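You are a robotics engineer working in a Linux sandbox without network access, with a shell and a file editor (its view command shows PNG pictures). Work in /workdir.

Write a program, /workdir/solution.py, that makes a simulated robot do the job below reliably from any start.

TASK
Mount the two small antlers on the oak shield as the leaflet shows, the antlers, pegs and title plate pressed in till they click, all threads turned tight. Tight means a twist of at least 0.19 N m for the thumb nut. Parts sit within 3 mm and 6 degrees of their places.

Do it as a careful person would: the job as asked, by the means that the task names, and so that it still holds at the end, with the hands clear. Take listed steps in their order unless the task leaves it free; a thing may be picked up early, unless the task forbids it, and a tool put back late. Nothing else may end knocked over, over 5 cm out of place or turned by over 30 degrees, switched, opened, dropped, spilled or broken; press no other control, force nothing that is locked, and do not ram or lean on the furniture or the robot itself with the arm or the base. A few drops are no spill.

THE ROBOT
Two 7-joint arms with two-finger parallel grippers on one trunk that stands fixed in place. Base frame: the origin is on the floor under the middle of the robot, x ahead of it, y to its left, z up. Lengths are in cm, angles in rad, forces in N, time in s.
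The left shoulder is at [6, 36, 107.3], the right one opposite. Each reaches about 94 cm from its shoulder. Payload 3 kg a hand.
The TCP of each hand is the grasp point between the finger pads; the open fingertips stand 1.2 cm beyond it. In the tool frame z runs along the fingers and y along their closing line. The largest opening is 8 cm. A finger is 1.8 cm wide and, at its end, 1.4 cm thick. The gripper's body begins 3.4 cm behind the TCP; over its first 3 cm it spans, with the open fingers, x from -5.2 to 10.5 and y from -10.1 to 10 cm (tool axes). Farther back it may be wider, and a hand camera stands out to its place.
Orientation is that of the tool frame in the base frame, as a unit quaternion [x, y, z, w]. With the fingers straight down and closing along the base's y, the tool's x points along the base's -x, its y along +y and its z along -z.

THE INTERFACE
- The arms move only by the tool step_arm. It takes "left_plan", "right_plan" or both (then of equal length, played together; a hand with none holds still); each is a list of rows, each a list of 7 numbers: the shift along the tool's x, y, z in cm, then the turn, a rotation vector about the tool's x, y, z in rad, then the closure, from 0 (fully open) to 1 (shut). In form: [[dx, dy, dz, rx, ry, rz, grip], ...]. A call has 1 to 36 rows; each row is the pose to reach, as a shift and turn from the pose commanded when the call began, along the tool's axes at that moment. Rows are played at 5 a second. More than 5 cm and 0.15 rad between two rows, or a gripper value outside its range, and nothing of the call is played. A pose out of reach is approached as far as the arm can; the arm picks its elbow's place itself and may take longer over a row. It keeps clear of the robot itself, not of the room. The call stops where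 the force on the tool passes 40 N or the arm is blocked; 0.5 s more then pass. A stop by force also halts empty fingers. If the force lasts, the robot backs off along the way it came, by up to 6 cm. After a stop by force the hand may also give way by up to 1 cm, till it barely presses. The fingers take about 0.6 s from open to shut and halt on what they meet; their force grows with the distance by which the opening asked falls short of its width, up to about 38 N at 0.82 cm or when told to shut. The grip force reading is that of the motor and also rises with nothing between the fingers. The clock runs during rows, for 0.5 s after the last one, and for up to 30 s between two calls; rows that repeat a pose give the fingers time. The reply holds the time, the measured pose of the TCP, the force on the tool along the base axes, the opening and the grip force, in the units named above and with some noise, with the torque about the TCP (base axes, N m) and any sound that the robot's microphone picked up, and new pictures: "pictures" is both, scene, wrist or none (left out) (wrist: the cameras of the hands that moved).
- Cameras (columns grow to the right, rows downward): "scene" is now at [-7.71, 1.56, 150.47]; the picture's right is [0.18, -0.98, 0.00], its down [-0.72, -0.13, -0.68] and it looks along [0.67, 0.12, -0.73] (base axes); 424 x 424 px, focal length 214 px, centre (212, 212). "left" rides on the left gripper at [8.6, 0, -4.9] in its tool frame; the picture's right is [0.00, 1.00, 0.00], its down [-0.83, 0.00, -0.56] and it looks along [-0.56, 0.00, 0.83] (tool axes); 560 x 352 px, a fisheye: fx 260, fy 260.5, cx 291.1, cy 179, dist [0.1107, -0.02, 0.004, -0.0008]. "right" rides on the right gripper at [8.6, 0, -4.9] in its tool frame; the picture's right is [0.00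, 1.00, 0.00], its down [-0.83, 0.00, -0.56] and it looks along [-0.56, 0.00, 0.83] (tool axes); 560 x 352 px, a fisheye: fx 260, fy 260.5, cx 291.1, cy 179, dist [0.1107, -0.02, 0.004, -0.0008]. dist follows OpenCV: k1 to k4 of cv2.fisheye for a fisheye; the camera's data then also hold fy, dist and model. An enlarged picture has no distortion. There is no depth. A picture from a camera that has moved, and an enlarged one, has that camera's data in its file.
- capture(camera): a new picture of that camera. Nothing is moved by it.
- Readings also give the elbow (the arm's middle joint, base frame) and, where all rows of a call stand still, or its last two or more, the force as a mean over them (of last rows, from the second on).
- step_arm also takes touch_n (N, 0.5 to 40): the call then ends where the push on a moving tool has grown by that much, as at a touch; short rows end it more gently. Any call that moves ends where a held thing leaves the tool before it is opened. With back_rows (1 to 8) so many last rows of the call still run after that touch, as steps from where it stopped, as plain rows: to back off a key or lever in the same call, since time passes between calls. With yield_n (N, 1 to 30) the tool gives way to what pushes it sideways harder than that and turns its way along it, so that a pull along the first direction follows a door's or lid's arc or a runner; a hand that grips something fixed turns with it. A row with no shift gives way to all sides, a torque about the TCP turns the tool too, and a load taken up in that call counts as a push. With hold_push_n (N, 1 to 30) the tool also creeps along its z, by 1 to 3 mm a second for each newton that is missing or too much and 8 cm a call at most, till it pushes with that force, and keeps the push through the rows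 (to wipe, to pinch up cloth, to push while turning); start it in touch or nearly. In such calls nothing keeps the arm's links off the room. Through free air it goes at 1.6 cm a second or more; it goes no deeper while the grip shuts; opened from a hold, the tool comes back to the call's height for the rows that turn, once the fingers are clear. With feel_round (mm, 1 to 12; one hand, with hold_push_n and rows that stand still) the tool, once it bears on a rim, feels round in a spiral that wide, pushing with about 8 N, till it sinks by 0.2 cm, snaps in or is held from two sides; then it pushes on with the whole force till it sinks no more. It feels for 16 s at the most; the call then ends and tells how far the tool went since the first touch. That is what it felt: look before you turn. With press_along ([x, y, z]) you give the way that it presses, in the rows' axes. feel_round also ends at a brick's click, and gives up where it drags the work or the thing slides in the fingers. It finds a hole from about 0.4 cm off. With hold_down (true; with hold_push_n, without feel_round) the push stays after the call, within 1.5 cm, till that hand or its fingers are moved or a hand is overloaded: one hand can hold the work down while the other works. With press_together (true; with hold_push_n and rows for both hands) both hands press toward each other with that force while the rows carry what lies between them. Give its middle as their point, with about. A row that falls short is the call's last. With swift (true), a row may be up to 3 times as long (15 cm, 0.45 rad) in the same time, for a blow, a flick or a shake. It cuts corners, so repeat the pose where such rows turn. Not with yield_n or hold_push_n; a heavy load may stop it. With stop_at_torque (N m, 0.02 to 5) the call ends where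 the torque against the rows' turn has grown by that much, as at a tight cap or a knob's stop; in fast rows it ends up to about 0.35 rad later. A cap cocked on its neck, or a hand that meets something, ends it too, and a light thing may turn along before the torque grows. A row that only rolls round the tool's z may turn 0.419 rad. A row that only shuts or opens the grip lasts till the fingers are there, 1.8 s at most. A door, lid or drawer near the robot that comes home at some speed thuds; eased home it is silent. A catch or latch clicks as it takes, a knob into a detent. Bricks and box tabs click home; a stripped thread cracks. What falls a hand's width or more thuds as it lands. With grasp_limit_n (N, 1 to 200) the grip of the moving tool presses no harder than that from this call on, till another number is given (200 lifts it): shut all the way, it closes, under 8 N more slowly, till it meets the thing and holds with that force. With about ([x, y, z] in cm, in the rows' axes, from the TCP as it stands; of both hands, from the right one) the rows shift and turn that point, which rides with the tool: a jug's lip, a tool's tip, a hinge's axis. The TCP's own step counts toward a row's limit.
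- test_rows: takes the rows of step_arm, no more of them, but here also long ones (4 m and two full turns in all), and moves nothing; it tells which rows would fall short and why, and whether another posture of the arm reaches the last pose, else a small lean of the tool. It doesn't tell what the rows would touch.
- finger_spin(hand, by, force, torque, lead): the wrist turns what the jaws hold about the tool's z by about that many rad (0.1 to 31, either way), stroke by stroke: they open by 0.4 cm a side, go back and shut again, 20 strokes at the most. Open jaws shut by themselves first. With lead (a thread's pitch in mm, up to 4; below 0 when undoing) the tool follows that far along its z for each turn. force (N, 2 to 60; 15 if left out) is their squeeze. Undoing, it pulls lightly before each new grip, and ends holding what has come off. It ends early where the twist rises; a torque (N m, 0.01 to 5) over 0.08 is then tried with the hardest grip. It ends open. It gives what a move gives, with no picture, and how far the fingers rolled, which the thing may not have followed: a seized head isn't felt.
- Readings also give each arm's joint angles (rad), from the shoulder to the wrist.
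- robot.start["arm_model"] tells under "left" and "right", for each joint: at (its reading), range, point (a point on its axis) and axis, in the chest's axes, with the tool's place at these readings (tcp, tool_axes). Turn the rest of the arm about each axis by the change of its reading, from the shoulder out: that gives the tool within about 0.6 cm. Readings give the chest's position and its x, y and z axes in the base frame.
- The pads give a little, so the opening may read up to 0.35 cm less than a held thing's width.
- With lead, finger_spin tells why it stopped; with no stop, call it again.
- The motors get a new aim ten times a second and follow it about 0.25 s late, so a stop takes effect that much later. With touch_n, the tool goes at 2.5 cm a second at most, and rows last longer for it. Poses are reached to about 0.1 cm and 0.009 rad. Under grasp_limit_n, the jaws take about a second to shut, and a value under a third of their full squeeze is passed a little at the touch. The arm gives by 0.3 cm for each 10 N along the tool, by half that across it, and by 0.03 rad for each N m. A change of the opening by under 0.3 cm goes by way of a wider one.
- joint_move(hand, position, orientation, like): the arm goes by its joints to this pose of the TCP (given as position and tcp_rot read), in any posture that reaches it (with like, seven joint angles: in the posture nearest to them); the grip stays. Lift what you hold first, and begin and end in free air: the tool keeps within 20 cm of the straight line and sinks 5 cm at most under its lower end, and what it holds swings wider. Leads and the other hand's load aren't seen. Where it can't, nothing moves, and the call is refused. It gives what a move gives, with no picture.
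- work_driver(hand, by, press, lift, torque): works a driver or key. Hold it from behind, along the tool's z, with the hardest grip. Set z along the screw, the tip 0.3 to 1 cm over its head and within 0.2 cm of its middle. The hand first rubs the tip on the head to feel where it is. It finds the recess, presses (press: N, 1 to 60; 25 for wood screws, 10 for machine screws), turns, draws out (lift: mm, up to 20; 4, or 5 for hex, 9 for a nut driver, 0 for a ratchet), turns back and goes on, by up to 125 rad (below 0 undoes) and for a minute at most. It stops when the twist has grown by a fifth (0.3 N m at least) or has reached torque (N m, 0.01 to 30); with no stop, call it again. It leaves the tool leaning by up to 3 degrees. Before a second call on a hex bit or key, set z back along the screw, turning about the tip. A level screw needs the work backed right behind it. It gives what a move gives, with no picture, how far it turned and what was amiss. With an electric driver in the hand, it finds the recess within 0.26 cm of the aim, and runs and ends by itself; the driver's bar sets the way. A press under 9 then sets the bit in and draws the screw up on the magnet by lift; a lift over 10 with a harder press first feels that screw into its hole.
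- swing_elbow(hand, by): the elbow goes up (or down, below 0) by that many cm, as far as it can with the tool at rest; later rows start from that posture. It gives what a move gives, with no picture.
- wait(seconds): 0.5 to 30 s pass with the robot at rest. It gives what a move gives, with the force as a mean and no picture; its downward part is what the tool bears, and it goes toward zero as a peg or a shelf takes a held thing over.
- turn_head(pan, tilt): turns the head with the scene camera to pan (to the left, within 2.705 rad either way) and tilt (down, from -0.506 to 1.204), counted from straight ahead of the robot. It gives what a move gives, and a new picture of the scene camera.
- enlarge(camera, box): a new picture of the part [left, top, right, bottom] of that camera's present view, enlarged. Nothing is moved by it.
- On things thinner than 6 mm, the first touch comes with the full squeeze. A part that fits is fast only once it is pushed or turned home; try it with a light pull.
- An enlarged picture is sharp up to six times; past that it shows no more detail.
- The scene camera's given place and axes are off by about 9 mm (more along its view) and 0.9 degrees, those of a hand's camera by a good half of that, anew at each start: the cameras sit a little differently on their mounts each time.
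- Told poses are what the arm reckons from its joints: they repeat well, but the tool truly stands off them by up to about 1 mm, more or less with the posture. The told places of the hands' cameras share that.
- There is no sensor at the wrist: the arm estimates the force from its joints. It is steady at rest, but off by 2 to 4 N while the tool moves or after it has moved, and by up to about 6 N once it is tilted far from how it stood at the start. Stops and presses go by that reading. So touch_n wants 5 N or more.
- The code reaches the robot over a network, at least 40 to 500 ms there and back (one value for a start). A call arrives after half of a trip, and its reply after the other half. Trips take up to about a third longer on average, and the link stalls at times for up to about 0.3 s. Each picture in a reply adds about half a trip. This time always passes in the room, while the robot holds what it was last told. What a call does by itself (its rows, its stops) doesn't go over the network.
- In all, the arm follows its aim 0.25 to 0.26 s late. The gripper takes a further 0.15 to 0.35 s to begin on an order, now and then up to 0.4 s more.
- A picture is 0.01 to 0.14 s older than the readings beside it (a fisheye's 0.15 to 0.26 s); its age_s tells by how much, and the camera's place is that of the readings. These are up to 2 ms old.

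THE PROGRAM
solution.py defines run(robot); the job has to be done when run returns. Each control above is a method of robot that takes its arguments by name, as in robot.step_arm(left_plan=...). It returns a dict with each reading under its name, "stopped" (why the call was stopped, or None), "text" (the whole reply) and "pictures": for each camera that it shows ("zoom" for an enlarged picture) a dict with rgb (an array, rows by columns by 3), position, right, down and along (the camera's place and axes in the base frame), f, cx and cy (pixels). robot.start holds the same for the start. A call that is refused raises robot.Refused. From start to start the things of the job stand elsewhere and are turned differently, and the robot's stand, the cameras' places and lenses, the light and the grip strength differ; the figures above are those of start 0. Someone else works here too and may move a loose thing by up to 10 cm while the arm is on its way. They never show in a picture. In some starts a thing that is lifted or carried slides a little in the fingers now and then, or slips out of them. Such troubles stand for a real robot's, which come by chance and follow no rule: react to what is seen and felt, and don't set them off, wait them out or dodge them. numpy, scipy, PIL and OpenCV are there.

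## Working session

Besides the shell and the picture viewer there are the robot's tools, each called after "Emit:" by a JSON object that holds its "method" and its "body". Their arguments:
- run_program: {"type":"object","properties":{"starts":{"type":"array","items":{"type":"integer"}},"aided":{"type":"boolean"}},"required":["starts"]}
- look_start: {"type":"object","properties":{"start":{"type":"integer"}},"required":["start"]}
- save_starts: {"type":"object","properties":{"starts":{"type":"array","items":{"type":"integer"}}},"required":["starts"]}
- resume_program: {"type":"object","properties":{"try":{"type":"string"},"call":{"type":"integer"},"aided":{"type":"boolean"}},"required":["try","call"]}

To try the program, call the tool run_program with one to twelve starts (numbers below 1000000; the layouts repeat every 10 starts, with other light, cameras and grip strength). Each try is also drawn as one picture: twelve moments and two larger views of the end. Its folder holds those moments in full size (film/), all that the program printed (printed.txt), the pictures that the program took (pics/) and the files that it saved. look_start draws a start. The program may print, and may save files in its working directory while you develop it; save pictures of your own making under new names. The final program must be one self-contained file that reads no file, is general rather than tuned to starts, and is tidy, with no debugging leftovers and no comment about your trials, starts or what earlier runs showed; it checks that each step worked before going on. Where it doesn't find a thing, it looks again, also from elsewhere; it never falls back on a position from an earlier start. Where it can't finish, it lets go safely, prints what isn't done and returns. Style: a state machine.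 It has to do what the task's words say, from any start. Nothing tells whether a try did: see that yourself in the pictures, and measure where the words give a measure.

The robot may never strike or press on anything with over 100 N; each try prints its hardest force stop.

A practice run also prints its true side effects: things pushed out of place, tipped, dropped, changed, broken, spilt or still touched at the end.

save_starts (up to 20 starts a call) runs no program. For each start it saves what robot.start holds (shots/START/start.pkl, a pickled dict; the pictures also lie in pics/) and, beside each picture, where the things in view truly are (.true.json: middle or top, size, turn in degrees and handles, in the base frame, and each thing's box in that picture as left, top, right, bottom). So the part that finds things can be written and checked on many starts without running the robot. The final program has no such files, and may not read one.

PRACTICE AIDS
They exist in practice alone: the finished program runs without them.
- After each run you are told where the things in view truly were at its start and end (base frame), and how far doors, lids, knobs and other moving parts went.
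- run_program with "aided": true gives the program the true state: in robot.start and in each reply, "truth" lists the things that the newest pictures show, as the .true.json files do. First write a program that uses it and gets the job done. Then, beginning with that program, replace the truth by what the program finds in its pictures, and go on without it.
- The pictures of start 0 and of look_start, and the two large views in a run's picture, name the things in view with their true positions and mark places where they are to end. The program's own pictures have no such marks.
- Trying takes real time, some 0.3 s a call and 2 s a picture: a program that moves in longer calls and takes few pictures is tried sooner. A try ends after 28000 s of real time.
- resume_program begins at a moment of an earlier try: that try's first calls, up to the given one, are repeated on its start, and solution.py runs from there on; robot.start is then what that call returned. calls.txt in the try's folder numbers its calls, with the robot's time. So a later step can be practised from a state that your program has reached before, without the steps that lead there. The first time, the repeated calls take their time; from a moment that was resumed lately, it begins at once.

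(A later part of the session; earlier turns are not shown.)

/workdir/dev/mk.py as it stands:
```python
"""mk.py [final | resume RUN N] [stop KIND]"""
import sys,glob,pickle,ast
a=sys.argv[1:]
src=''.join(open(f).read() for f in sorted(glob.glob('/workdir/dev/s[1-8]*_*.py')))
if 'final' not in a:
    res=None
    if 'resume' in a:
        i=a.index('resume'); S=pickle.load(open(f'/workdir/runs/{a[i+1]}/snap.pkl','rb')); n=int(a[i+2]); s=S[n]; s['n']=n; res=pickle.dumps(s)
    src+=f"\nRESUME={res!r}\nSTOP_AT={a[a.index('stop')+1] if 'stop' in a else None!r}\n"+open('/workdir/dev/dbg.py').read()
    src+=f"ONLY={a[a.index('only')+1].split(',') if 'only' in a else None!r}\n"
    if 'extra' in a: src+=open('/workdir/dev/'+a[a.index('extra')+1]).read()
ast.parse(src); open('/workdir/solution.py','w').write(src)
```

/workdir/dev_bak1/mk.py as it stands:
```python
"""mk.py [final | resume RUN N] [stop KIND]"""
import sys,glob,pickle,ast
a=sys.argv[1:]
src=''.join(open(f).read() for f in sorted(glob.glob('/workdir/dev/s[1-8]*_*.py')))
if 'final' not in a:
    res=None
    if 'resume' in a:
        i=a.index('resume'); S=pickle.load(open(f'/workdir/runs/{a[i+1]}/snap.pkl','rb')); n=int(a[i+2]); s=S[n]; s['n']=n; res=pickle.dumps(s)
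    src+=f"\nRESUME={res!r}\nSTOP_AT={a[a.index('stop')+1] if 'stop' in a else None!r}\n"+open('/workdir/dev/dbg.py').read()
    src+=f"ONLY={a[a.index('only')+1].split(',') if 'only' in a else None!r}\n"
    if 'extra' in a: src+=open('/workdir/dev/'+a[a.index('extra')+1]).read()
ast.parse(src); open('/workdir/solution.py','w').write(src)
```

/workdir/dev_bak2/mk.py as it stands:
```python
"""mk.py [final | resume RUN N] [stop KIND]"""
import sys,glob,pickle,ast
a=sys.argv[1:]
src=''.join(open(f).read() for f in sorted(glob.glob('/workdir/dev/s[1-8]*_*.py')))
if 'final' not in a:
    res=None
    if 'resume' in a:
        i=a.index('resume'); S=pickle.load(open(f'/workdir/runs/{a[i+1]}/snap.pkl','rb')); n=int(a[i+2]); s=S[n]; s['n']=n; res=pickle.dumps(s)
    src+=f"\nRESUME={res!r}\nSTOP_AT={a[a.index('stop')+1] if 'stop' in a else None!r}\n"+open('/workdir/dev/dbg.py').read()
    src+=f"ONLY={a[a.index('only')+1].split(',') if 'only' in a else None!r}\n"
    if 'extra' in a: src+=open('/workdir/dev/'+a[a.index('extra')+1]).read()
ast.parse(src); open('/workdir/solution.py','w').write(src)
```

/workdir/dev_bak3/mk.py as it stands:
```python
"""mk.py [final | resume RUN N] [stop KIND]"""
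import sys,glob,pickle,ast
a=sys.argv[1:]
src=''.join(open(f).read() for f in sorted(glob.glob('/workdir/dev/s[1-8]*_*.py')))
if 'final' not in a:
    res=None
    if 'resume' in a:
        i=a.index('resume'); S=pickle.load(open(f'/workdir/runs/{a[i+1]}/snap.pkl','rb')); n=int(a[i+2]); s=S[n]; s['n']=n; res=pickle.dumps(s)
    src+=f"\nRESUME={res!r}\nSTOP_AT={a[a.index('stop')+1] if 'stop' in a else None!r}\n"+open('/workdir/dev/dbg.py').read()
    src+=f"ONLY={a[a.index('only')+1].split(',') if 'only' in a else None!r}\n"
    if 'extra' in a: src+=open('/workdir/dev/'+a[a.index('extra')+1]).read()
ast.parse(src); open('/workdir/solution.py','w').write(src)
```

```bash
cd /workdir/dev; cat t32.py ds.py two.sh x6.py x7.py; sed -n 1,220p s2_shapes.py
```

```text
from ds import *
le=lambda T:int(np.degrees(np.arccos(-T[2,2])))
for run,i,d,b,th,far,near in cases(sys.argv[1].split(','),sys.argv[2].split(',') if len(sys.argv)>2 else None):
    if (run,i) not in GT: continue
    T=GT[run,i]; kind=d['kind']; b.things=b.things[:len(d['snap']['things'])]
    for k,part in PARTS.items():
        if k==kind: break
        if k in('pad','block'): continue
        for seat in part.seats:
            t=Thing(k); t.seat=shifted(seat,-THREAD*UP) if k=='nut' else seat; t.pose=b.shield.pose@t.seat; t.known=True
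            if not t.shape.hides(t.pose,apply(T,th.shape.body),np.array([70,20,400.]),0.0).any(): b.things.append(t)
    seat=b.shield.pose@PARTS[kind].seats[0]; out=[]; held=None; t=time.time()
    for step in range(6):
        p=plan_part(b.arms,b.room(th),b.table,kind,T,seat,held); held=None
        if not p: out.append('NONE <<<<'); break
        out.append(f"{p.arm.side[0]}{'H' if p.then else 'S' if p.spot is None else 'R'}{p.cost:.0f}")
        if p.spot is None: break
        T=p.spot
        if p.then: held=(p.then.arm,Grasps([p.then.grasp],[p.then.width],[0]))
    print(run[-2:],i,kind[:4],d['true']['tilt'],'%.0fs'%(time.time()-t),*out,flush=True)
"""dataset of drops"""
from lg import *
import time
RUNS=sorted(r.split('/')[-1] for r in glob.glob('/workdir/runs/0*') if os.path.exists(r+'/drops.pkl'))
GT=pickle.load(open('/workdir/dev/gt.pkl','rb')) if os.path.exists('/workdir/dev/gt.pkl') else {}
def cases(runs=None,kinds=None,only=None):
    for run in RUNS:
        if runs and not any(run.endswith(r) for r in runs): continue
        D=pickle.load(open(f'/workdir/runs/{run}/drops.pkl','rb')); log,S,cams,view=getlog(run)
        st=pickle.load(open(f'/workdir/shots/{int(run[-1])}/start.pkl','rb'))
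        class R: start=st
        for i,d in enumerate(D):
            if not d['true'] or kinds and not any(d['kind'].startswith(k) for k in kinds) or only and i not in only: continue
            b=Bench(R); s=d['snap']; b.table=s['table']; b.things=[]
            for k,p,kn,se,le in s['things']:
                t=Thing(k); t.pose,t.known,t.seat=p,kn,se; b.things.append(t)
            b.shield,b.board=b.things[:2]; th=b.things[d['index']]; th.pose=d['last']; th.known=False
            for j in range(i):
                if (run,j) in GT:
                    t=Thing(D[j]['kind']); t.pose,t.known=GT[run,j],True; b.things.append(t)
            n0,n1,n2=d['n']
            far=[view(e) for e in log if n0<e['n']<=n1]; near=[view(e) for e in log if n1<e['n']<=n2]
            yield run,i,d,b,th,far,near
def err(d,shape,T):
    c=apply(T,shape.middle); t=d['true']; tilt=np.degrees(tilt_of(T))
    e=abs(tilt-t['tilt'])
    if d['kind'] in('washer','collar','cover','pad'): e=min(e,abs(180-tilt-t['tilt']))
    return norm(c-t['centre']),e
def scan_of(b,th,views):
    point=np.clip(th.middle[:2],*(b.table+[[4],[-4]]))
    return Scan(views,np.clip(point+[[-24],[24]],*(b.table+[[-1],[1]])))
export OMP_NUM_THREADS=1 OPENBLAS_NUM_THREADS=1
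s=$1; shift
python3 $s ${A:-40,42,43} "$@" > /tmp/a1.txt 2>&1 &
python3 $s ${B:-45,46,49} "$@" > /tmp/a2.txt 2>&1; wait
cat /tmp/a1.txt /tmp/a2.txt > /tmp/a.txt
# dataset of dropped parts (debug only)
DROPS=[]
def _drop(self):
    arm,bench,thing,R=self.arm,self.bench,self.thing,DBG['R']; rng=DBG['rng']
    goal=shifted(self.seating(0.0)[0],(self.part.entry+1)*UP)@arm.grasp if self.plan.spot is None else shifted(self.plan.spot,2.5*UP)@arm.grasp
    for o in bench.arms:
        if o is not arm: bench.park(o)
    way=np.array([arm.pose]+arm.way([goal],2.0)); h=(way[:,2,3]+bench.lifts(arm,bench.airspace(),way)).max()
    way=arm.way([shifted(T,max(h-T[2,3],0)*UP) for T in (arm.pose,goal)],3.0)
    k=min(len(way),int(rng.integers(6,15)) if rng.random()<0.5 and thing.kind!='cover' else int(len(way)*rng.uniform(0.55,0.97))); way=way[:k]
    while len(way)>12: arm.play(arm.rows(way[:8])); way=way[8:]
    rows=arm.rows(way)
    for r in rows[-3:]: r[6]=float(np.clip(1-(arm.width+0.5)/8,0,1))
    arm.play(rows); arm.load=None; last=thing.pose
    self.let_go(arm,arm.width+1.0); thing.known=False
    DBG['tag']=thing.kind[:6]+'.far'; n0=R.n
    point=np.r_[np.clip(thing.middle[:2],*(bench.table+[[4],[-4]])),TABLE+1]
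    list(bench.circle_round(bench.nearest_arm(point),point,25.0,(2.0,0.0,-2.0)))
    tr=[t for e in LOG[-3:] for t in e['truth'] if KIND.get(t['name'])==thing.kind]
    others=[t for t in bench.things if t.kind==thing.kind and t is not thing]; old=[d['true']['centre'] for d in DROPS if d['kind']==thing.kind and d['true']]
    tr=[t for t in tr if all(norm(o.middle-t['centre'])>1.2 for o in others) and all(norm(np.array(c)-t['centre'])>1 for c in old)]
    t=min(tr,key=lambda t:norm(point-t['centre'])) if tr else None; n1=R.n
    if t:
        DBG['tag']=thing.kind[:6]+'.near'; c=np.array(t['centre'])+rng.normal(size=3)*0.4
        list(bench.circle_round(bench.nearest_arm(c),c,14+thing.shape.radius,(1.0,-1.0,2.8)))
    DROPS.append(dict(kind=thing.kind,last=last,true=t,n=(n0,n1,R.n),snap=snapshot(self),index=bench.things.index(thing)))
    pickle.dump(DROPS,open('drops.pkl','wb'))
    return _skip(self)
def _skip(self):
    kind,_=self.steps.pop(0); b=self.bench
    th=self.thing if self.thing in b.things and self.thing.kind==kind else [t for t in b.loose() if t.kind==kind][0]
    b.things.remove(th); self.thing=None; self.tries=0
    return self.choose
_onward=Job.onward
def onward(self):
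    if self.thing.kind!=self.steps[0][0] or DBG['mount'] and self.thing.kind in DBG['mount']: return _onward(self)
    def drop(): return _drop(self)
    return drop
Job.onward=onward
_choose=Job.choose
def choose(self):
    if self.steps and self.tries>=3 and self.steps[0][0] not in DBG['mount']: return _skip(self)
    return _choose(self)
Job.choose=choose
Job.find_missing=lambda self: [self.bench.things.remove(t) for t in self.bench.loose() if 0] is not None and all([setattr(t,'known',t.pose is not None) is None for t in self.bench.things])
Bench.study=lambda *a:None
overreach=lambda *a:np.zeros(1)
_run=run
def run(robot):
    seed=int(robot.start['pictures']['left']['rgb'].sum())%10007; DBG['rng']=np.random.default_rng(seed)
    DBG['mount']=[(),('pad','block'),('pad','block')][seed%3]; _print('mount',DBG['mount'])
    if seed%2:
        for rows in ([[0,0,-5,0,0,0,0]],[[0,0,-3,0,0,0,0],[-70,0,0,0,0,0,0]],[[0,0,-3,0,0,3.0,0],[0,0,-3,0,0,6.0,0]]):
            r=robot.test_rows(left_plan=rows); _print([k for k in r if not k.startswith(('left','right'))],r['stopped'],r['text'][:330])
    _run(robot)
# drag test (debug only)
def choose(self):
    bench,R=self.bench,DBG['R']
    def truth(kind,p):
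        tr=[t for t in R.truth if KIND.get(t['name'])==kind]; t=min(tr,key=lambda t:norm(np.array(t['centre'])-p)); return t['centre'],t['tilt']
    for kind,force,h in (('washer',4,0.4),('collar',6,0.6),('plate',4,1.7),('washer',10,0.4),('nut',5,1.6)):
        th=[t for t in bench.loose() if t.kind==kind][force==10]; p=apply(th.pose,h*UP); arm=bench.nearest_arm(p)
        if kind=='collar': p=p+[1.3,0,0]
        best=None
        for yaw in np.arange(12)*np.pi/6:
          for lean in (0,.2,.4):
            T=hand_pose(p,yaw,lean*np.cross(unit((p-arm.shoulder)*[1,1,0]),UP))@flat(0,0,-1.2); c=arm.strain(T)+10*max(bench.room(th).hand_lifts(arm,T[None],np.zeros(1),0,(0.6,))[0,0],0)
            if best is None or c<best[0]: best=c,T
        T=best[1]; arm.jaws(0.0); bench.travel(arm,shifted(T,1.0*UP)); arm.look(); a=truth(kind,p)
        arm.go(shifted(T,-0.5*UP),pace=0.15,touch_n=5)
        d=np.array([-1.5,0,0]) if kind!='plate' else np.array([0,-3.0,0])
        way=[arm.pose]*3+[shifted(arm.pose,d*t) for t in np.linspace(.1,1,10)]
        arm.play(arm.rows(way),hold_push_n=force,press_along=[float(v) for v in -arm.pose[2,:3]])
        arm.go(shifted(arm.pose,6*UP)); arm.look(); _print(kind,force,round(best[0],1),a,truth(kind,p))
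    return None
Job.choose=choose

# ---------------------------------------------------------------- shapes

def circle(r, x=0.0, y=0.0, n=32):
    a = np.arange(n) * 2 * np.pi / n
    return np.c_[x + r * np.cos(a), y + r * np.sin(a)]


def oblong(a, b, r=0.0, x=0.0, y=0.0):
    """Outline of a rectangle with half sides a and b and corners of radius r."""
    points = []
    for k, (sx, sy) in enumerate([(1, 1), (-1, 1), (-1, -1), (1, -1)]):
        for t in (np.linspace(0, 1, 7) if r else [0.5]):
            angle = (k + t) * np.pi / 2
            points.append((x + sx * (a - r) + r * np.cos(angle), y + sy * (b - r) + r * np.sin(angle)))
    return np.array(points)


def along(outline, step, least=20):
    """Evenly spread points on a closed outline, and the directions there."""
    a = np.asarray(outline, float)
    d = np.roll(a, -1, 0) - a
    length = norm(d, axis=1)
    ends = np.cumsum(length)
    n = max(least, int(ends[-1] / step))
    s = (np.arange(n) + 0.5) * ends[-1] / n
    k = np.searchsorted(ends, s)
    return a[k] + d[k] * (1 - (ends[k] - s) / length[k])[:, None], unit(d[k])


def grid(low, high, step):
    return np.stack(np.meshgrid(*[np.arange(a, b, step) for a, b in zip(low, high)], indexing='ij'), -1)


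def spread(rows, n):
    """At most n of the rows, evenly taken."""
    return rows if len(rows) <= n else rows[(np.arange(n) * 0.618034 % 1 * len(rows)).astype(int)]


def level(points, z):
    points = np.reshape(points, (-1, 2))
    return np.c_[points, np.full(len(points), float(z))]


class Shape:
    """What a kind of thing looks like and what room it takes, in its own frame."""

    def __init__(self, colour=None, turns=1):
        self.colour = colour
        self.turns = turns                  # how many turns about its z look alike; 0 if it is round
        self.edges = np.zeros((0, 14))      # point, tangent, both faces' normals, weight with and without the first in view
        self.rings = np.zeros((0, 9))       # middle, axis, radius, slope, weight
        self.balls = np.zeros((0, 4))       # solid spheres, which hide its own edges behind them
        self.pieces = []                    # surface points of its convex pieces
        self.openings = []                  # x, y and radius of the holes that one sees through
        self.ups = [UP]                     # its directions that can point up when it lies, the usual one first
        self.exact = False                  # whether its pieces are true enough to hide its own edges

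    @cached_property
    def body(self):
        return np.vstack(self.pieces)

    @cached_property
    def middle(self):
        return (self.body.min(0) + self.body.max(0)) / 2

    @cached_property
    def radius(self):
        return float(norm(self.body - self.middle, axis=1).max())

    @cached_property
    def hulls(self):
        """The corners and the bounding planes of each piece."""
        hulls = [ConvexHull(piece) for piece in self.pieces]
        return [(h.points[h.vertices], np.unique(h.equations.round(3), axis=0)) for h in hulls]

    @cached_property
    def probes(self):
        """Points just under its surface and points just off it."""
        points = np.random.default_rng(0).uniform(self.body.min(0) - 0.6, self.body.max(0) + 0.6, (30000, 3))
        out = np.min([(points @ planes[:, :3].T + planes[:, 3]).max(1) for _, planes in self.hulls], 0)
        for x, y, radius in self.openings:
            out = np.maximum(out, radius - norm(points[:, :2] - [x, y], axis=1))
        return points[(out > -0.35) & (out < -0.06)][:120], points[(out > 0.3) & (out < 0.6)][:120]

    def rim(self, outline, z, face=1, weight=1.0, step=0.3):
        """The upper (face 1) or lower (face -1) edge of an upright wall."""
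        p, t = along(outline, step)
        n = len(p)
        rows = np.c_[level(p, z), level(t, 0), np.tile(UP * face, (n, 1)),
                     level(t[:, ::-1] * [1, -1], 0), np.full((n, 2), weight)]
        self.edges = np.vstack([self.edges, rows])

    def hole(self, outline, z, weight=1.0, step=0.15, face=1):
        n = len(self.edges)
        self.rim(outline[::-1], z, face, weight, step)
        self.edges[n:, 9:12] = UP * face

    def line(self, a, b, first, second, weight=1.0, n=16):
        a, b = np.array(a, float), np.array(b, float)
        p = a + np.linspace(0.06, 0.94, n)[:, None] * (b - a)
        self.edges = np.vstack([self.edges, np.c_[p, np.tile(np.r_[unit(b - a), first, second, weight, weight], (n, 1))]])

    def prism(self, outline, low, high, step=0.7):
        wall = np.vstack([along(outline, step, 8)[0], outline[::1 + len(outline) // 20]])
        cap = [p for p in grid(wall.min(0) + step, wall.max(0), 1.4 * step).reshape(-1, 2)
               if cv2.pointPolygonTest(outline.astype(np.float32), tuple(map(float, p)), False) > 0]
        levels = np.linspace(low, high, 2 + int((high - low) / step))
        self.pieces.append(np.vstack([level(wall, z) for z in levels] + [level(cap, high)]))

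    def lathe(self, profile, x=0.0, y=0.0, weight=1.0, step=0.15):
        """The side of an upright turned shape with a profile of (height, radius)."""
        for (z0, r0), (z1, r1) in zip(profile[:-1], profile[1:]):
            n = int(round((z1 - z0) / step))
            for t in (np.arange(n) + 0.5) / max(n, 1):
                row = [x, y, z0 + t * (z1 - z0), 0, 0, 1, r0 + t * (r1 - r0), (r1 - r0) / (z1 - z0), weight]
                self.rings = np.vstack([self.rings, row])

    def tube(self, knots, weight=1.0, each=6):
        """A smooth tapering tube through knots of (x, y, z, radius)."""
        spline = CubicSpline(np.arange(len(knots)), np.asarray(knots, float))
        s = np.linspace(0, len(knots) - 1, each * (len(knots) - 1) + 1)
        p, d = spline(s), spline(s, 1)
        speed = norm(d[:, :3], axis=1)
        self.rings = np.vstack([self.rings, np.c_[p[:, :3], unit(d[:, :3]), p[:, 3], d[:, 3] / speed,
                                                  np.full(len(s), weight)]])
        self.balls = np.vstack([self.balls, p])
        for k in range(0, len(s) - 1, each):
            self.pieces.append(np.vstack([q[:3] + q[3] * level(circle(1, n=8), 0) @ swing(UP, unit(t[:3])).T
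                                          for q, t in zip(p[k:k + each + 1:2], d[k::2])]))

    def contour(self, eye):
        """Points and tangents of the edges seen from eye, with weights that are 0 where hidden."""
        e, r = self.edges, self.rings
        view = unit(eye - e[:, :3])
        first, second = (view * e[:, 6:9]).sum(1) > 0.06, (view * e[:, 9:12]).sum(1) > 0.06
        points, tangents, weights = [e[:, :3]], [e[:, 3:6]], [np.where(first, e[:, 12], e[:, 13] * second)]
        w = eye - r[:, :3]
        height = (w * r[:, 3:6]).sum(1)
        across = w - height[:, None] * r[:, 3:6]
        cos = (r[:, 6] + r[:, 7] * height) / np.maximum(norm(across, axis=1), 1e-6)
        seen, cos = np.abs(cos) < 0.97, np.clip(cos, -1, 1)[:, None]
        u = unit(across)
        for side in (-1, 1):
            out = cos * u + side * np.sqrt(1 - cos ** 2) * np.cross(r[:, 3:6], u)
            p = r[:, :3] + r[:, 6:7] * out
            points.append(p)
            tangents.append(unit(np.cross(out - r[:, 7:8] * r[:, 3:6], eye - p)))
            weights.append(r[:, 8] * seen)
        points, tangents, weights = np.vstack(points), np.vstack(tangents), np.concatenate(weights)
        if self.exact:
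            weights = weights * ~self.hides(np.eye(4), points, eye, -0.06)
        if len(self.balls):
            to = self.balls[:, :3] - eye
            rays = points - eye
            far = norm(rays, axis=1, keepdims=True)
            depth = (rays / far) @ to.T
            miss = (to ** 2).sum(1) - depth ** 2 + np.maximum(depth - far, 0) ** 2
            weights = weights * ~(miss < (0.9 * self.balls[:, 3]) ** 2).any(1)
        return points, tangents, weights

    def pierce(self, points, rays, margin=0.0):
        """The shares of their lengths at which rays from the points enter and leave it; 1 and 0 if they miss."""
        first, last = np.ones(len(points)), np.zeros(len(points))
        t = np.clip(((self.middle - points) * rays).sum(1) / (rays ** 2).sum(1), 0, 1)
        near = np.flatnonzero(norm(points + t[:, None] * rays - self.middle, axis=1) < self.radius + margin)
        for _, planes in self.hulls if len(near) else ():
            rate = rays[near] @ planes[:, :3].T + 1e-9
            cut = (margin - planes[:, 3] - points[near] @ planes[:, :3].T) / rate
            enter, leave = np.where(rate < 0, cut, 0).max(1), np.where(rate > 0, cut, 1).min(1)
            hit = enter < leave
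            first[near[hit]] = np.minimum(first[near[hit]], enter[hit])
            last[near[hit]] = np.maximum(last[near[hit]], leave[hit])
        return first, last

    def hides(self, T, points, eye, margin):
        """Which of the points it hides from eye when it stands at T."""
        first, last = self.pierce(apply(inv(T), points), (eye - points) @ T[:3, :3], margin)
        return first < last

    def heights(self, T, xy, margin=0.0):
        """The heights of its underside and its top over places xy; high and low where it is not."""
        low, tall = -20.0, 200.0
        first, last = self.pierce(apply(inv(T), level(xy, low)), np.tile(tall * T[2, :3], (len(xy), 1)), margin)
        return low + tall * first, low + tall * last

    def alike(self, T):
        """The poses that look the same as T."""
        n = self.turns or 24
        return [T @ flat(0, 0, 0, 2 * np.pi * k / n) for k in range(n)]

    def apart(self, A, B, top=np.inf):
        """How far its points, up to the height top, lie apart between two poses, as far as one can tell."""
        points = spread(self.body[self.body[:, 2] < top], 12)
        return min(norm(apply(A, points) - apply(T, points), axis=1).max() for T in self.alike(B))

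    def levelled(self, T):
        """The poses near T in which it could rest on something level."""
        turn = np.eye(3) if self.turns else rot(z=np.arctan2(T[2, 1], T[2, 0]))
        ups, middle = [T[:3, :3] @ turn @ unit(up) for up in self.ups], frame(apply(T, self.middle))
        return [middle @ frame(R=swing(up, UP)) @ inv(middle) @ T for up in ups if up[2] > 0.95]

    def resting(self, up):
        """Its pose on a support at height 0 when its own direction up points upward."""
        R = swing(unit(up), UP) if up[2] > -0.999 else DOWN
        return frame((0, 0, -(self.body @ R[2]).min()), R)

    def stencil(self, T):
        """Points on its top with the height of its underside there, and points just beside it."""
        body = apply(T, self.body)
        low, high = body.min(0)[:2] - 1.3, body.max(0)[:2] + 1.3
        xy = grid(low, high, 0.15)
        under, top = (h.reshape(xy.shape[:2]) for h in self.heights(T, xy.reshape(-1, 2)))
        mask = top > under
        for x, y, radius in self.openings if T[2, 2] ** 2 > 0.9 else ():
            mask &= norm(xy - apply(T, [x, y, 0])[:2], axis=2) > radius
        away, nearest = distance_transform_edt(~mask, 0.15, return_indices=True)
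        inner = np.dstack([xy, top, under])[distance_transform_edt(mask, 0.15) > 0.25]
        outer = np.dstack([xy, maximum_filter(top, 5)[tuple(nearest)]])[(away > 0.45) & (away < 0.8)]
        return spread(inner, 70), spread(outer, 50)
```

```bash
cd /workdir; rm -rf dev_bak4; cp -r dev dev_bak4; python3 dev/mk.py; wc solution.py; df -h /workdir | tail -1; du -sh runs
```

```text
  2424  15169 122285 solution.py
/dev/vda        252G  3.6G   78G   5% /
2.0G	runs
```

Emit:
{"method": "run_program", "body": {"starts": [35,36,37,38,39], "aided": true}}

```text
start 35: the program ran to its end; ended at 1800 s after 599 calls; force stops 1, the hardest at 40 N; side effects: none; picture: runs/031_start35/film.png
truly, at the start (base frame, cm): oak shield middle [74.5, 17.2, 77.5], turned -90.0 degrees; backing pad middle [61.1, 41.1, 75.8], turned -89.0 degrees; walnut block middle [79.4, 44.5, 75.7], turned -92.0 degrees; leather cover middle [70.1, 41.3, 75.8], turned -89.0 degrees; thick washer middle [61.5, -1.2, 76.5], turned -176.0 degrees; thick washer middle [61.9, -7.0, 76.5], turned -176.0 degrees; brass collar middle [62.4, -13.7, 76.6], turned -176.0 degrees; brass collar middle [62.9, -20.5, 76.6], turned -176.0 degrees; thumb nut middle [55.2, -23.7, 74.8], turned 144.0 degrees; thumb nut middle [74.8, -10.3, 74.8], turned 87.0 degrees; forked antler middle [91.3, 43.3, 74.9], turned -172.0 degrees; three-point antler middle [87.3, -15.3, 74.8], turned -8.0 degrees; title plate middle [64.3, -27.1, 74.8], turned 175.0 degrees; hanging peg middle [57.2, 22.2, 76.9], turned -20.0 degrees; hanging peg middle [78.1, 0.3, 76.9], turned 86.0 degrees; hanging peg middle [82.5, -1.0, 76.9], turned -85.0 degrees
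truly, at the end (base frame, cm): oak shield middle [74.5, 17.3, 77.5], turned -89.0 degrees; backing pad middle [80.0, 17.4, 76.2], turned -90.0 degrees; walnut block middle [80.0, 17.4, 78.2], turned -89.0 degrees; leather cover middle [80.0, 17.3, 79.1], turned -89.0 degrees; thick washer middle [79.9, 23.6, 79.5], turned -173.0 degrees; thick washer middle [80.1, 11.2, 79.5], turned -170.0 degrees; brass collar middle [79.9, 19.6, 79.6], turned -137.0 degrees; brass collar middle [80.0, 15.2, 79.6], turned 168.0 degrees; thumb nut middle [79.9, 23.5, 80.5], turned 164.0 degrees; thumb nut middle [80.1, 11.1, 80.5], turned 102.0 degrees; forked antler middle [86.2, 22.8, 83.3], turned -90.0 degrees; three-point antler middle [93.3, 9.1, 77.3], turned -22.0 degrees; title plate middle [73.7, 17.3, 75.7], turned -89.0 degrees; hanging peg middle [70.0, 23.4, 77.6], turned -19.0 degrees; hanging peg middle [70.1, 11.0, 77.6], turned 71.0 degrees; hanging peg middle [66.5, 17.2, 77.6], turned -40.0 degrees
188 nut.insert insert: stopped in row 7 (left hand): the held thing left the tool; the commanded pose is now the measured one
452 three-.insert insert: the three-point antler is not in the hand as it was
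469 three-.choose choose: no hand can bring the three-point antler to its place
485 three-.choose choose: no hand can bring the three-point antler to its place
501 three-.choose choose: no hand can bring the three-point antler to its place
517 three-.choose choose: no hand can bring the three-point antler to its place
533 three-.choose choose: no hand can bring the three-point antler to its place
549 three-.choose choose: no hand can bring the three-point antler to its place
565 three-.choose choose: no hand can bring the three-point antler to its place
581 three-.choose choose: no hand can bring the three-point antler to its place
597 three-.choose choose: no hand can bring the three-point antler to its place
597 three-.finish not mounted: three-point antler
real 2295 pics 204

start 36: the program ran to its end; ended at 1339 s after 441 calls; force stops 0; side effects: none; picture: runs/031_start36/film.png
truly, at the start (base frame, cm): oak shield middle [73.2, 21.3, 77.5], turned -90.0 degrees; backing pad middle [59.6, 48.5, 75.8], turned -90.0 degrees; walnut block middle [77.0, 51.2, 75.7], turned -93.0 degrees; leather cover middle [68.6, 48.6, 75.8], turned -90.0 degrees; thick washer middle [63.1, 2.5, 76.5], turned 180.0 degrees; thick washer middle [63.1, -3.3, 76.5], turned 180.0 degrees; brass collar middle [63.1, -10.0, 76.6], turned 180.0 degrees; brass collar middle [63.1, -16.8, 76.6], turned 180.0 degrees; thumb nut middle [90.8, 25.2, 74.8], turned 147.0 degrees; thumb nut middle [76.3, 2.6, 74.8], turned -160.0 degrees; forked antler middle [91.3, 48.3, 74.9], turned -172.0 degrees; three-point antler middle [87.3, -10.3, 74.8], turned -8.0 degrees; title plate middle [68.9, -15.3, 75.6], turned -90.0 degrees; hanging peg middle [56.8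, -12.9, 76.9], turned -85.0 degrees; hanging peg middle [57.6, -20.9, 76.9], turned 7.0 degrees; hanging peg middle [76.3, -13.4, 76.9], turned -139.0 degrees
truly, at the end (base frame, cm): oak shield middle [72.7, 21.2, 77.5], turned -92.0 degrees; backing pad middle [78.2, 21.0, 76.2], turned -91.0 degrees; walnut block middle [78.1, 21.1, 78.2], turned -92.0 degrees; leather cover middle [78.2, 21.1, 79.1], turned -92.0 degrees; thick washer middle [78.3, 27.3, 79.5], turned -173.0 degrees; thick washer middle [78.0, 14.9, 79.5], turned 45.0 degrees; brass collar middle [78.2, 23.3, 79.6], turned -120.0 degrees; brass collar middle [78.0, 18.9, 79.6], turned -75.0 degrees; thumb nut middle [78.0, 14.9, 80.5], turned 178.0 degrees; thumb nut middle [78.4, 27.2, 80.5], turned 175.0 degrees; forked antler middle [84.4, 26.6, 83.3], turned -90.0 degrees; three-point antler middle [84.2, 15.4, 83.3], turned -92.0 degrees; title plate middle [71.9, 21.2, 75.7], turned -92.0 degrees; hanging peg middle [68.4, 27.5, 77.6], turned -55.0 degrees; hanging peg middle [68.0, 15.1, 77.6], turned 37.0 degrees; hanging peg middle [64.7, 21.5, 77.7], turned -151.0 degrees
51 pad.insert insert: stopped in row 8 (left hand): the held thing left the tool; the commanded pose is now the measured one
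153 washer.insert insert: stopped in row 14 (left hand): the held thing left the tool; the commanded pose is now the measured on
440 end.finish all parts are mounted
real 1728 pics 148

start 37: the program ran to its end; ended at 946 s after 370 calls; force stops 0; side effects: none; picture: runs/031_start37/film.png
truly, at the start (base frame, cm): oak shield middle [69.8, 19.1, 77.5], turned -87.0 degrees; backing pad middle [59.7, 44.1, 75.8], turned -87.0 degrees; walnut block middle [77.5, 42.3, 75.7], turned -92.0 degrees; leather cover middle [68.7, 44.6, 75.8], turned -87.0 degrees; thick washer middle [63.1, -2.5, 76.5], turned 180.0 degrees; thick washer middle [63.1, -8.3, 76.5], turned 180.0 degrees; brass collar middle [63.1, -15.0, 76.6], turned 180.0 degrees; brass collar middle [63.1, -21.8, 76.6], turned 180.0 degrees; thumb nut middle [87.8, 9.6, 74.8], turned -72.0 degrees; thumb nut middle [78.0, 1.1, 74.8], turned -161.0 degrees; forked antler middle [91.3, 43.3, 74.9], turned -172.0 degrees; three-point antler middle [87.3, -15.3, 74.8], turned -8.0 degrees; title plate middle [75.8, -24.1, 74.8], turned 103.0 degrees; hanging peg middle [57.5, -23.2, 76.9], turned 19.0 degrees; hanging peg middle [86.2, -1.8, 76.9], turned -68.0 degrees; hanging peg middle [62.9, -26.6, 76.9], turned 103.0 degrees
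truly, at the end (base frame, cm): oak shield middle [69.1, 18.9, 77.5], turned -88.0 degrees; backing pad middle [74.5, 19.1, 76.2], turned -88.0 degrees; walnut block middle [74.6, 19.0, 78.2], turned -88.0 degrees; leather cover middle [74.6, 19.0, 79.1], turned -88.0 degrees; thick washer middle [74.4, 25.2, 79.5], turned -24.0 degrees; thick washer middle [74.8, 12.9, 79.5], turned -151.0 degrees; brass collar middle [74.5, 21.4, 79.6], turned -151.0 degrees; brass collar middle [74.6, 16.8, 79.6], turned -120.0 degrees; thumb nut middle [74.8, 12.9, 80.5], turned 5.0 degrees; thumb nut middle [74.4, 25.3, 80.5], turned 155.0 degrees; forked antler middle [80.6, 24.8, 83.3], turned -88.0 degrees; three-point antler middle [81.1, 13.7, 83.3], turned -88.0 degrees; title plate middle [68.3, 18.9, 75.7], turned -89.0 degrees; hanging peg middle [64.5, 25.0, 77.6], turned 38.0 degrees; hanging peg middle [61.1, 18.7, 77.6], turned -23.0 degrees; hanging peg middle [64.8, 12.6, 77.6], turned 134.0 degrees
367 end.finish all parts are mounted
real 1244 pics 125

start 38: the program ran to its end; ended at 1152 s after 436 calls; force stops 0; side effects: none; picture: runs/031_start38/film.png
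truly, at the start (base frame, cm): oak shield middle [77.3, 18.0, 77.5], turned -94.0 degrees; backing pad middle [58.4, 46.8, 75.8], turned -91.0 degrees; walnut block middle [77.0, 42.3, 75.7], turned -86.0 degrees; leather cover middle [67.4, 46.7, 75.8], turned -91.0 degrees; thick washer middle [63.1, -2.5, 76.5], turned 180.0 degrees; thick washer middle [63.1, -8.3, 76.5], turned 180.0 degrees; brass collar middle [63.1, -15.0, 76.6], turned 180.0 degrees; brass collar middle [63.1, -21.8, 76.6], turned 180.0 degrees; thumb nut middle [57.3, -9.1, 74.8], turned 109.0 degrees; thumb nut middle [74.7, -25.1, 74.8], turned -145.0 degrees; forked antler middle [91.3, 43.3, 74.9], turned -172.0 degrees; three-point antler middle [87.3, -15.3, 74.8], turned -8.0 degrees; title plate middle [75.0, -7.3, 74.8], turned 98.0 degrees; hanging peg middle [58.3, 3.8, 76.9], turned 95.0 degrees; hanging peg middle [56.7, -25.3, 76.9], turned -63.0 degrees; hanging peg middle [85.3, 0.3, 76.9], turned -96.0 degrees
truly, at the end (base frame, cm): oak shield middle [75.4, 17.5, 77.5], turned -97.0 degrees; backing pad middle [80.8, 16.7, 76.2], turned -97.0 degrees; walnut block middle [80.9, 16.8, 78.2], turned -97.0 degrees; leather cover middle [80.9, 16.7, 79.1], turned -97.0 degrees; thick washer middle [81.6, 22.9, 79.5], turned -171.0 degrees; thick washer middle [80.0, 10.7, 79.5], turned -165.0 degrees; brass collar middle [81.1, 19.0, 79.6], turned -150.0 degrees; brass collar middle [80.5, 14.5, 79.6], turned -180.0 degrees; thumb nut middle [81.6, 22.9, 80.5], turned 17.0 degrees; thumb nut middle [80.0, 10.6, 80.5], turned -105.0 degrees; forked antler middle [87.7, 21.4, 83.3], turned -98.0 degrees; three-point antler middle [86.4, 10.6, 83.3], turned -96.0 degrees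; title plate middle [74.6, 17.6, 75.7], turned -97.0 degrees; hanging peg middle [71.7, 24.2, 77.6], turned 110.0 degrees; hanging peg middle [70.1, 12.0, 77.7], turned -48.0 degrees; hanging peg middle [67.4, 18.5, 77.6], turned -126.0 degrees
435 end.finish all parts are mounted
real 1529 pics 142

start 39: the program ran to its end; ended at 1268 s after 444 calls; force stops 0; side effects: none; picture: runs/031_start39/film.png
truly, at the start (base frame, cm): oak shield middle [79.9, 21.0, 77.5], turned 85.0 degrees; backing pad middle [60.3, 51.9, 75.8], turned -86.0 degrees; walnut block middle [77.9, 48.6, 75.7], turned -95.0 degrees; leather cover middle [69.3, 52.6, 75.8], turned -86.0 degrees; thick washer middle [63.1, 2.5, 76.5], turned 180.0 degrees; thick washer middle [63.1, -3.3, 76.5], turned 180.0 degrees; brass collar middle [63.1, -10.0, 76.6], turned 180.0 degrees; brass collar middle [63.1, -16.8, 76.6], turned 180.0 degrees; thumb nut middle [61.3, 20.6, 74.8], turned -47.0 degrees; thumb nut middle [74.9, -20.7, 74.8], turned 110.0 degrees; forked antler middle [91.3, 48.3, 74.9], turned -172.0 degrees; three-point antler middle [87.3, -10.3, 74.8], turned -8.0 degrees; title plate middle [56.5, -2.3, 74.8], turned 58.0 degrees; hanging peg middle [75.7, -12.7, 76.9], turned -30.0 degrees; hanging peg middle [56.3, 26.4, 76.9], turned -69.0 degrees; hanging peg middle [57.8, 13.3, 76.9], turned -48.0 degrees
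truly, at the end (base frame, cm): oak shield middle [79.5, 20.8, 77.5], turned 85.0 degrees; backing pad middle [74.0, 21.3, 76.2], turned -95.0 degrees; walnut block middle [74.0, 21.3, 78.2], turned 84.0 degrees; leather cover middle [74.0, 21.3, 79.1], turned -96.0 degrees; thick washer middle [73.4, 15.2, 79.5], turned -172.0 degrees; thick washer middle [74.5, 27.5, 79.5], turned -173.0 degrees; brass collar middle [73.7, 19.1, 79.6], turned -165.0 degrees; brass collar middle [74.1, 23.6, 79.6], turned -150.0 degrees; thumb nut middle [73.4, 15.1, 80.5], turned -141.0 degrees; thumb nut middle [74.5, 27.5, 80.5], turned -102.0 degrees; forked antler middle [67.3, 16.3, 83.3], turned 86.0 degrees; three-point antler middle [68.3, 27.4, 83.3], turned 84.0 degrees; title plate middle [80.3, 20.7, 75.7], turned 85.0 degrees; hanging peg middle [87.5, 20.1, 77.6], turned 1.0 degrees; hanging peg middle [84.6, 26.5, 77.6], turned -24.0 degrees; hanging peg middle [83.4, 14.2, 77.6], turned -18.0 degrees
200 nut.insert insert: stopped in row 8 (left hand): the held thing left the tool; the commanded pose is now the measured one
443 end.finish all parts are mounted
real 1506 pics 152
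```

```bash
cd /workdir/runs/031_start35; awk '$1>=410 && $1<=472' trace.txt | grep -v multi | cut -c1-230 | tail -70
```

```text
 410     l {} [76.89  0.17 90.73] w 8.01 F [-0.6  0.2 -0.9] Tz 0.01 stops so far: 1, the hardest at 40 N
 412     l {} [79.4  -3.66 91.65] w 8.01 F [ 0.2  0.3 -1.2] Tz 0.05 stops so far: 1, the hardest at 40 N
 414     l {} [80.06 -5.03 90.18] w 8.01 F [-0.2  1.  -1.1] Tz -0.01 stops so far: 1, the hardest at 40 N
 415     l {} [80.21 -5.48 89.85] w 8.01 F [ 0.3  1.3 -1.7] Tz 0.07 stops so far: 1, the hardest at 40 N
 417     l {} [84.   -1.14 89.96] w 8.01 F [ 0.1  1.1 -1.7] Tz -0.08 stops so far: 1, the hardest at 40 N
 419     l {} [81.74 -7.03 90.26] w 8.01 F [-0.5  1.3 -2.2] Tz -0.03 stops so far: 1, the hardest at 40 N
 420     l {} [80.74 -9.88 90.48] w 8.01 F [-0.1  1.4 -1.3] Tz -0.01 stops so far: 1, the hardest at 40 N
 421    plan right 8.5 w 0.96 at [ 84.47 -15.4   78.03] G [ 0.29 -0.   -1.51] [-0.57  0.    0.82] HAND spot [64.06 -8.76 84.18] 81.8 s
 421 == three-.pick tries 1 t None
 422     l {} [ 41.89  35.94 103.21] w 8.01 F [ 0.9  0.5 -0.6] Tz -0.1 stops so far: 1, the hardest at 40 N
 423     r {} [ 82.25 -14.68  88.18] w 2.07 F [-2.4 -0.6  2.7] Tz -0.07 stops so far: 1, the hardest at 40 N
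 424     r {} [ 41.89 -35.97 103.13] w 2.07 F [-0.1 -0.5 -0.5] Tz -0.23 stops so far: 1, the hardest at 40 N
 425     r {} [ 82.03 -14.44  88.06] w 2.07 F [-2.6  0.3  1.8] Tz -0.16 stops so far: 1, the hardest at 40 N
 426       fit three-point antler m0.94 s0.99 d [ 0.04 -0.3  -0.01] [-1.3 -1.  -0.7] 
 427     r {'touch_n': 8} [ 83.45 -15.41  82.98] w 2.07 F [-2.3 -0.6  2.5] Tz -0.11 stops so far: 1, the hardest at 40 N
 428       fit three-point antler m0.89 s0.97 d [0.03 0.06 0.01] [ 0.1 -0.1  0.4] 
 429     r {'touch_n': 8} [ 84.37 -15.96  79.64] w 2.07 F [-2.7  0.2  0.9] Tz -0.01 stops so far: 1, the hardest at 40 N
 430       fit three-point antler m0.85 s0.91 d [-0.09 -0.09 -0.01] [1.  0.9 1.5] 
 431     r {'touch_n': 8} [ 84.53 -16.11  79.57] w 2.07 F [-2.2 -1.2  0.6] Tz -0.16 stops so far: 1, the hardest at 40 N
 432     r {'grasp_limit_n': 200} [ 84.53 -16.11  79.58] w 0.95 F [-1.7 -1.1  0.7] Tz -0.2 stops so far: 1, the hardest at 40 N
 432 == three-.hand_over tries 1 t 1159.0
 433     r {} [ 84.48 -16.14  87.02] w 0.95 F [-1.3 -0.5 -1.7] Tz -0.22 stops so far: 1, the hardest at 40 N
 434     r {} [ 42.04 -35.86 103.43] w 0.95 F [-0.1  1.2 -1.1] Tz -0.09 stops so far: 1, the hardest at 40 N
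 435     r {} [ 84.5  -16.26  86.82] w 0.95 F [-2.3 -1.3 -1.2] Tz -0.15 stops so far: 1, the hardest at 40 N
 436       fit three-point antler m0.80 s0.58 d [ 0.09 -0.09 -0.2 ] [-2.2 -0.9 -0.1] 
 436       fit three-point antler m0.84 s0.57 d [ 0.08 -0.12 -0.21] [-2.1 -0.8  0.2] 
 439     r {} [ 63.49 -10.25  89.74] w 0.95 F [ 0.5 -3.5 -3.8] Tz -0.03 stops so far: 1, the hardest at 40 N
 440       fit three-point antler m0.79 s0.58 d [ 0.01  0.1  -0.09] [-1.9 -0.4  0.2] 
 440       fit three-point antler m0.36 s0.57 d [-0.24  0.99 -1.74] [-16.1   3.2   5.3] 
 441     l {} [63.85  7.43 95.58] w 3.26 F [0.1 1.  1.4] Tz -0.09 stops so far: 1, the hardest at 40 N
 442     l {'touch_n': 8} [64.42 -2.99 92.06] w 3.26 F [-2.3  1.9  1.3] Tz 0.39 stops so far: 1, the hardest at 40 N
 443     l {'touch_n': 8} [64.5  -5.69 91.02] w 3.26 F [-0.3  0.2  1.4] Tz 0.15 stops so far: 1, the hardest at 40 N
 444     l {'touch_n': 8} [64.52 -5.79 90.92] w 3.26 F [-0.8 -0.2  1.4] Tz 0.19 stops so far: 1, the hardest at 40 N
 445     l {'grasp_limit_n': 200} [64.43 -5.82 91.09] w 2.35 F [-4.2  0.1  3.8] Tz 0.08 stops so far: 1, the hardest at 40 N
 446     r {'grasp_limit_n': 200.0} [ 63.49 -10.21  89.78] w 2.06 F [-1.4 -1.8 -1.9] Tz -0.3 stops so far: 1, the hardest at 40 N
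 447     r {} [ 62.98 -23.24  94.9 ] w 2.06 F [-0.7 -2.  -3.3] Tz -0.22 stops so far: 1, the hardest at 40 N
 447 == three-.go_on tries 2 t 1191.0
 448       fit three-point antler m0.67 s0.49 d [-0.11  0.77  0.35] [ 1.3 -3.5  8.2] 
 448       fit three-point antler m0.40 s0.27 d [-0.81  2.56  0.53] [-9.5 -8.  23.7] 
 448    plan left 4.2 w 2.12 at [64.06 -8.82 89.73] G [0.67 0.72 3.18] [-0.11 -0.07 -0.99]  spot None 2.4 s
 448 == three-.insert tries 2 t None
 449     r {} [ 41.99 -35.96 103.53] w 2.06 F [-0.7 -1.5 -1.4] Tz -0.17 stops so far: 1, the hardest at 40 N
 450     r {'position': [41.99, -35.96, 103.53], 'like': [0.0, -0.3, 0.0, 2.5, 0.0, 0.8, 0.0], 'orientation': [0.0009999895001653722, 0.9999895001653721, -0.003999958000661489, 0.0019999790003307444]} [ 41.95 -36.01 103.57] w 2.06
 451     l {} [80.76 14.6  86.14] w 2.24 F [ 0.4  0.7 -2.7] Tz -0.09 stops so far: 1, the hardest at 40 N
 452       fit three-point antler m0.62 s0.51 d [ 0.04 -0.03  0.67] [-0.7 -6.2 -0.7] 
 452       fit three-point antler m0.47 s0.62 d [-0.36 -0.27 -1.28] [12.7  8.9 -4.9] 
 452 PRINT insert: the three-point antler is not in the hand as it was
 452 == three-.recover tries 3 t None
 453     l {'touch_n': 6} [80.78 14.57 84.47] w 2.24 F [ 1.2  1.  -0.7] Tz 0.16 stops so far: 1, the hardest at 40 N | stopped in row 6 (left hand): TOUCH
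 454     l {'grasp_limit_n': 200.0} [80.77 14.57 84.47] w 3.25 F [-0.1  1.4 -1.5] Tz -0.03 stops so far: 1, the hardest at 40 N
 455     l {} [81.1  13.82 91.97] w 3.25 F [ 1.   0.9 -1.5] Tz 0.01 left hand out of reach, approached as far as the arm can: row 8 (row 8: the arm is stretched; short by 1.5 cm and 0.0 rad) | stops so far: 1, the hardest at 40 N
 455 == three-.choose tries 3 t 1210.8
 456     l {} [80.64  8.47 90.34] w 8.01 F [-0.1  0.6 -2.5] Tz 0.03 stops so far: 1, the hardest at 40 N
 458     l {} [83.69 16.94 90.72] w 8.01 F [ 0.9  1.1 -2.2] Tz 0.04 stops so far: 1, the hardest at 40 N
 460     l {} [86.91 13.86 91.66] w 8.01 F [ 0.4 -0.5 -1.5] Tz 0.02 stops so far: 1, the hardest at 40 N
 462     l {} [85.21 11.52 90.09] w 8.01 F [-0.4  0.4 -0.6] Tz -0.08 stops so far: 1, the hardest at 40 N
 463     l {} [84.62 10.79 89.82] w 8.01 F [ 1.2  2.3 -1.6] Tz -0.03 stops so far: 1, the hardest at 40 N
 465     l {} [89.44 15.35 90.8 ] w 8.01 F [-1.   1.3 -1.6] Tz 0.03 stops so far: 1, the hardest at 40 N
 467     l {} [87.09  9.31 90.53] w 8.01 F [ 1.6  0.9 -0.3] Tz -0.04 stops so far: 1, the hardest at 40 N
 468     l {} [85.95  6.6  90.4 ] w 8.01 F [-0.5  1.5 -0.5] Tz -0.16 stops so far: 1, the hardest at 40 N
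 469 PRINT choose: no hand can bring the three-point antler to its place
 469 == three-.recover tries 5 t None
 470     l {'grasp_limit_n': 200.0} [85.96  6.62 90.42] w 8.01 F [-0.3  1.4 -0.4] Tz -0.2 stops so far: 1, the hardest at 40 N
 471     l {} [82.21  7.67 98.52] w 8.01 F [ 1.2  0.6 -1.3] Tz -0.12 stops so far: 1, the hardest at 40 N
 471 == three-.choose tries 5 t 1280.8
 472     l {} [85.55  6.32 89.52] w 8.01 F [ 0.9  1.9 -0.6] Tz -0.14 stops so far: 1, the hardest at 40 N
```

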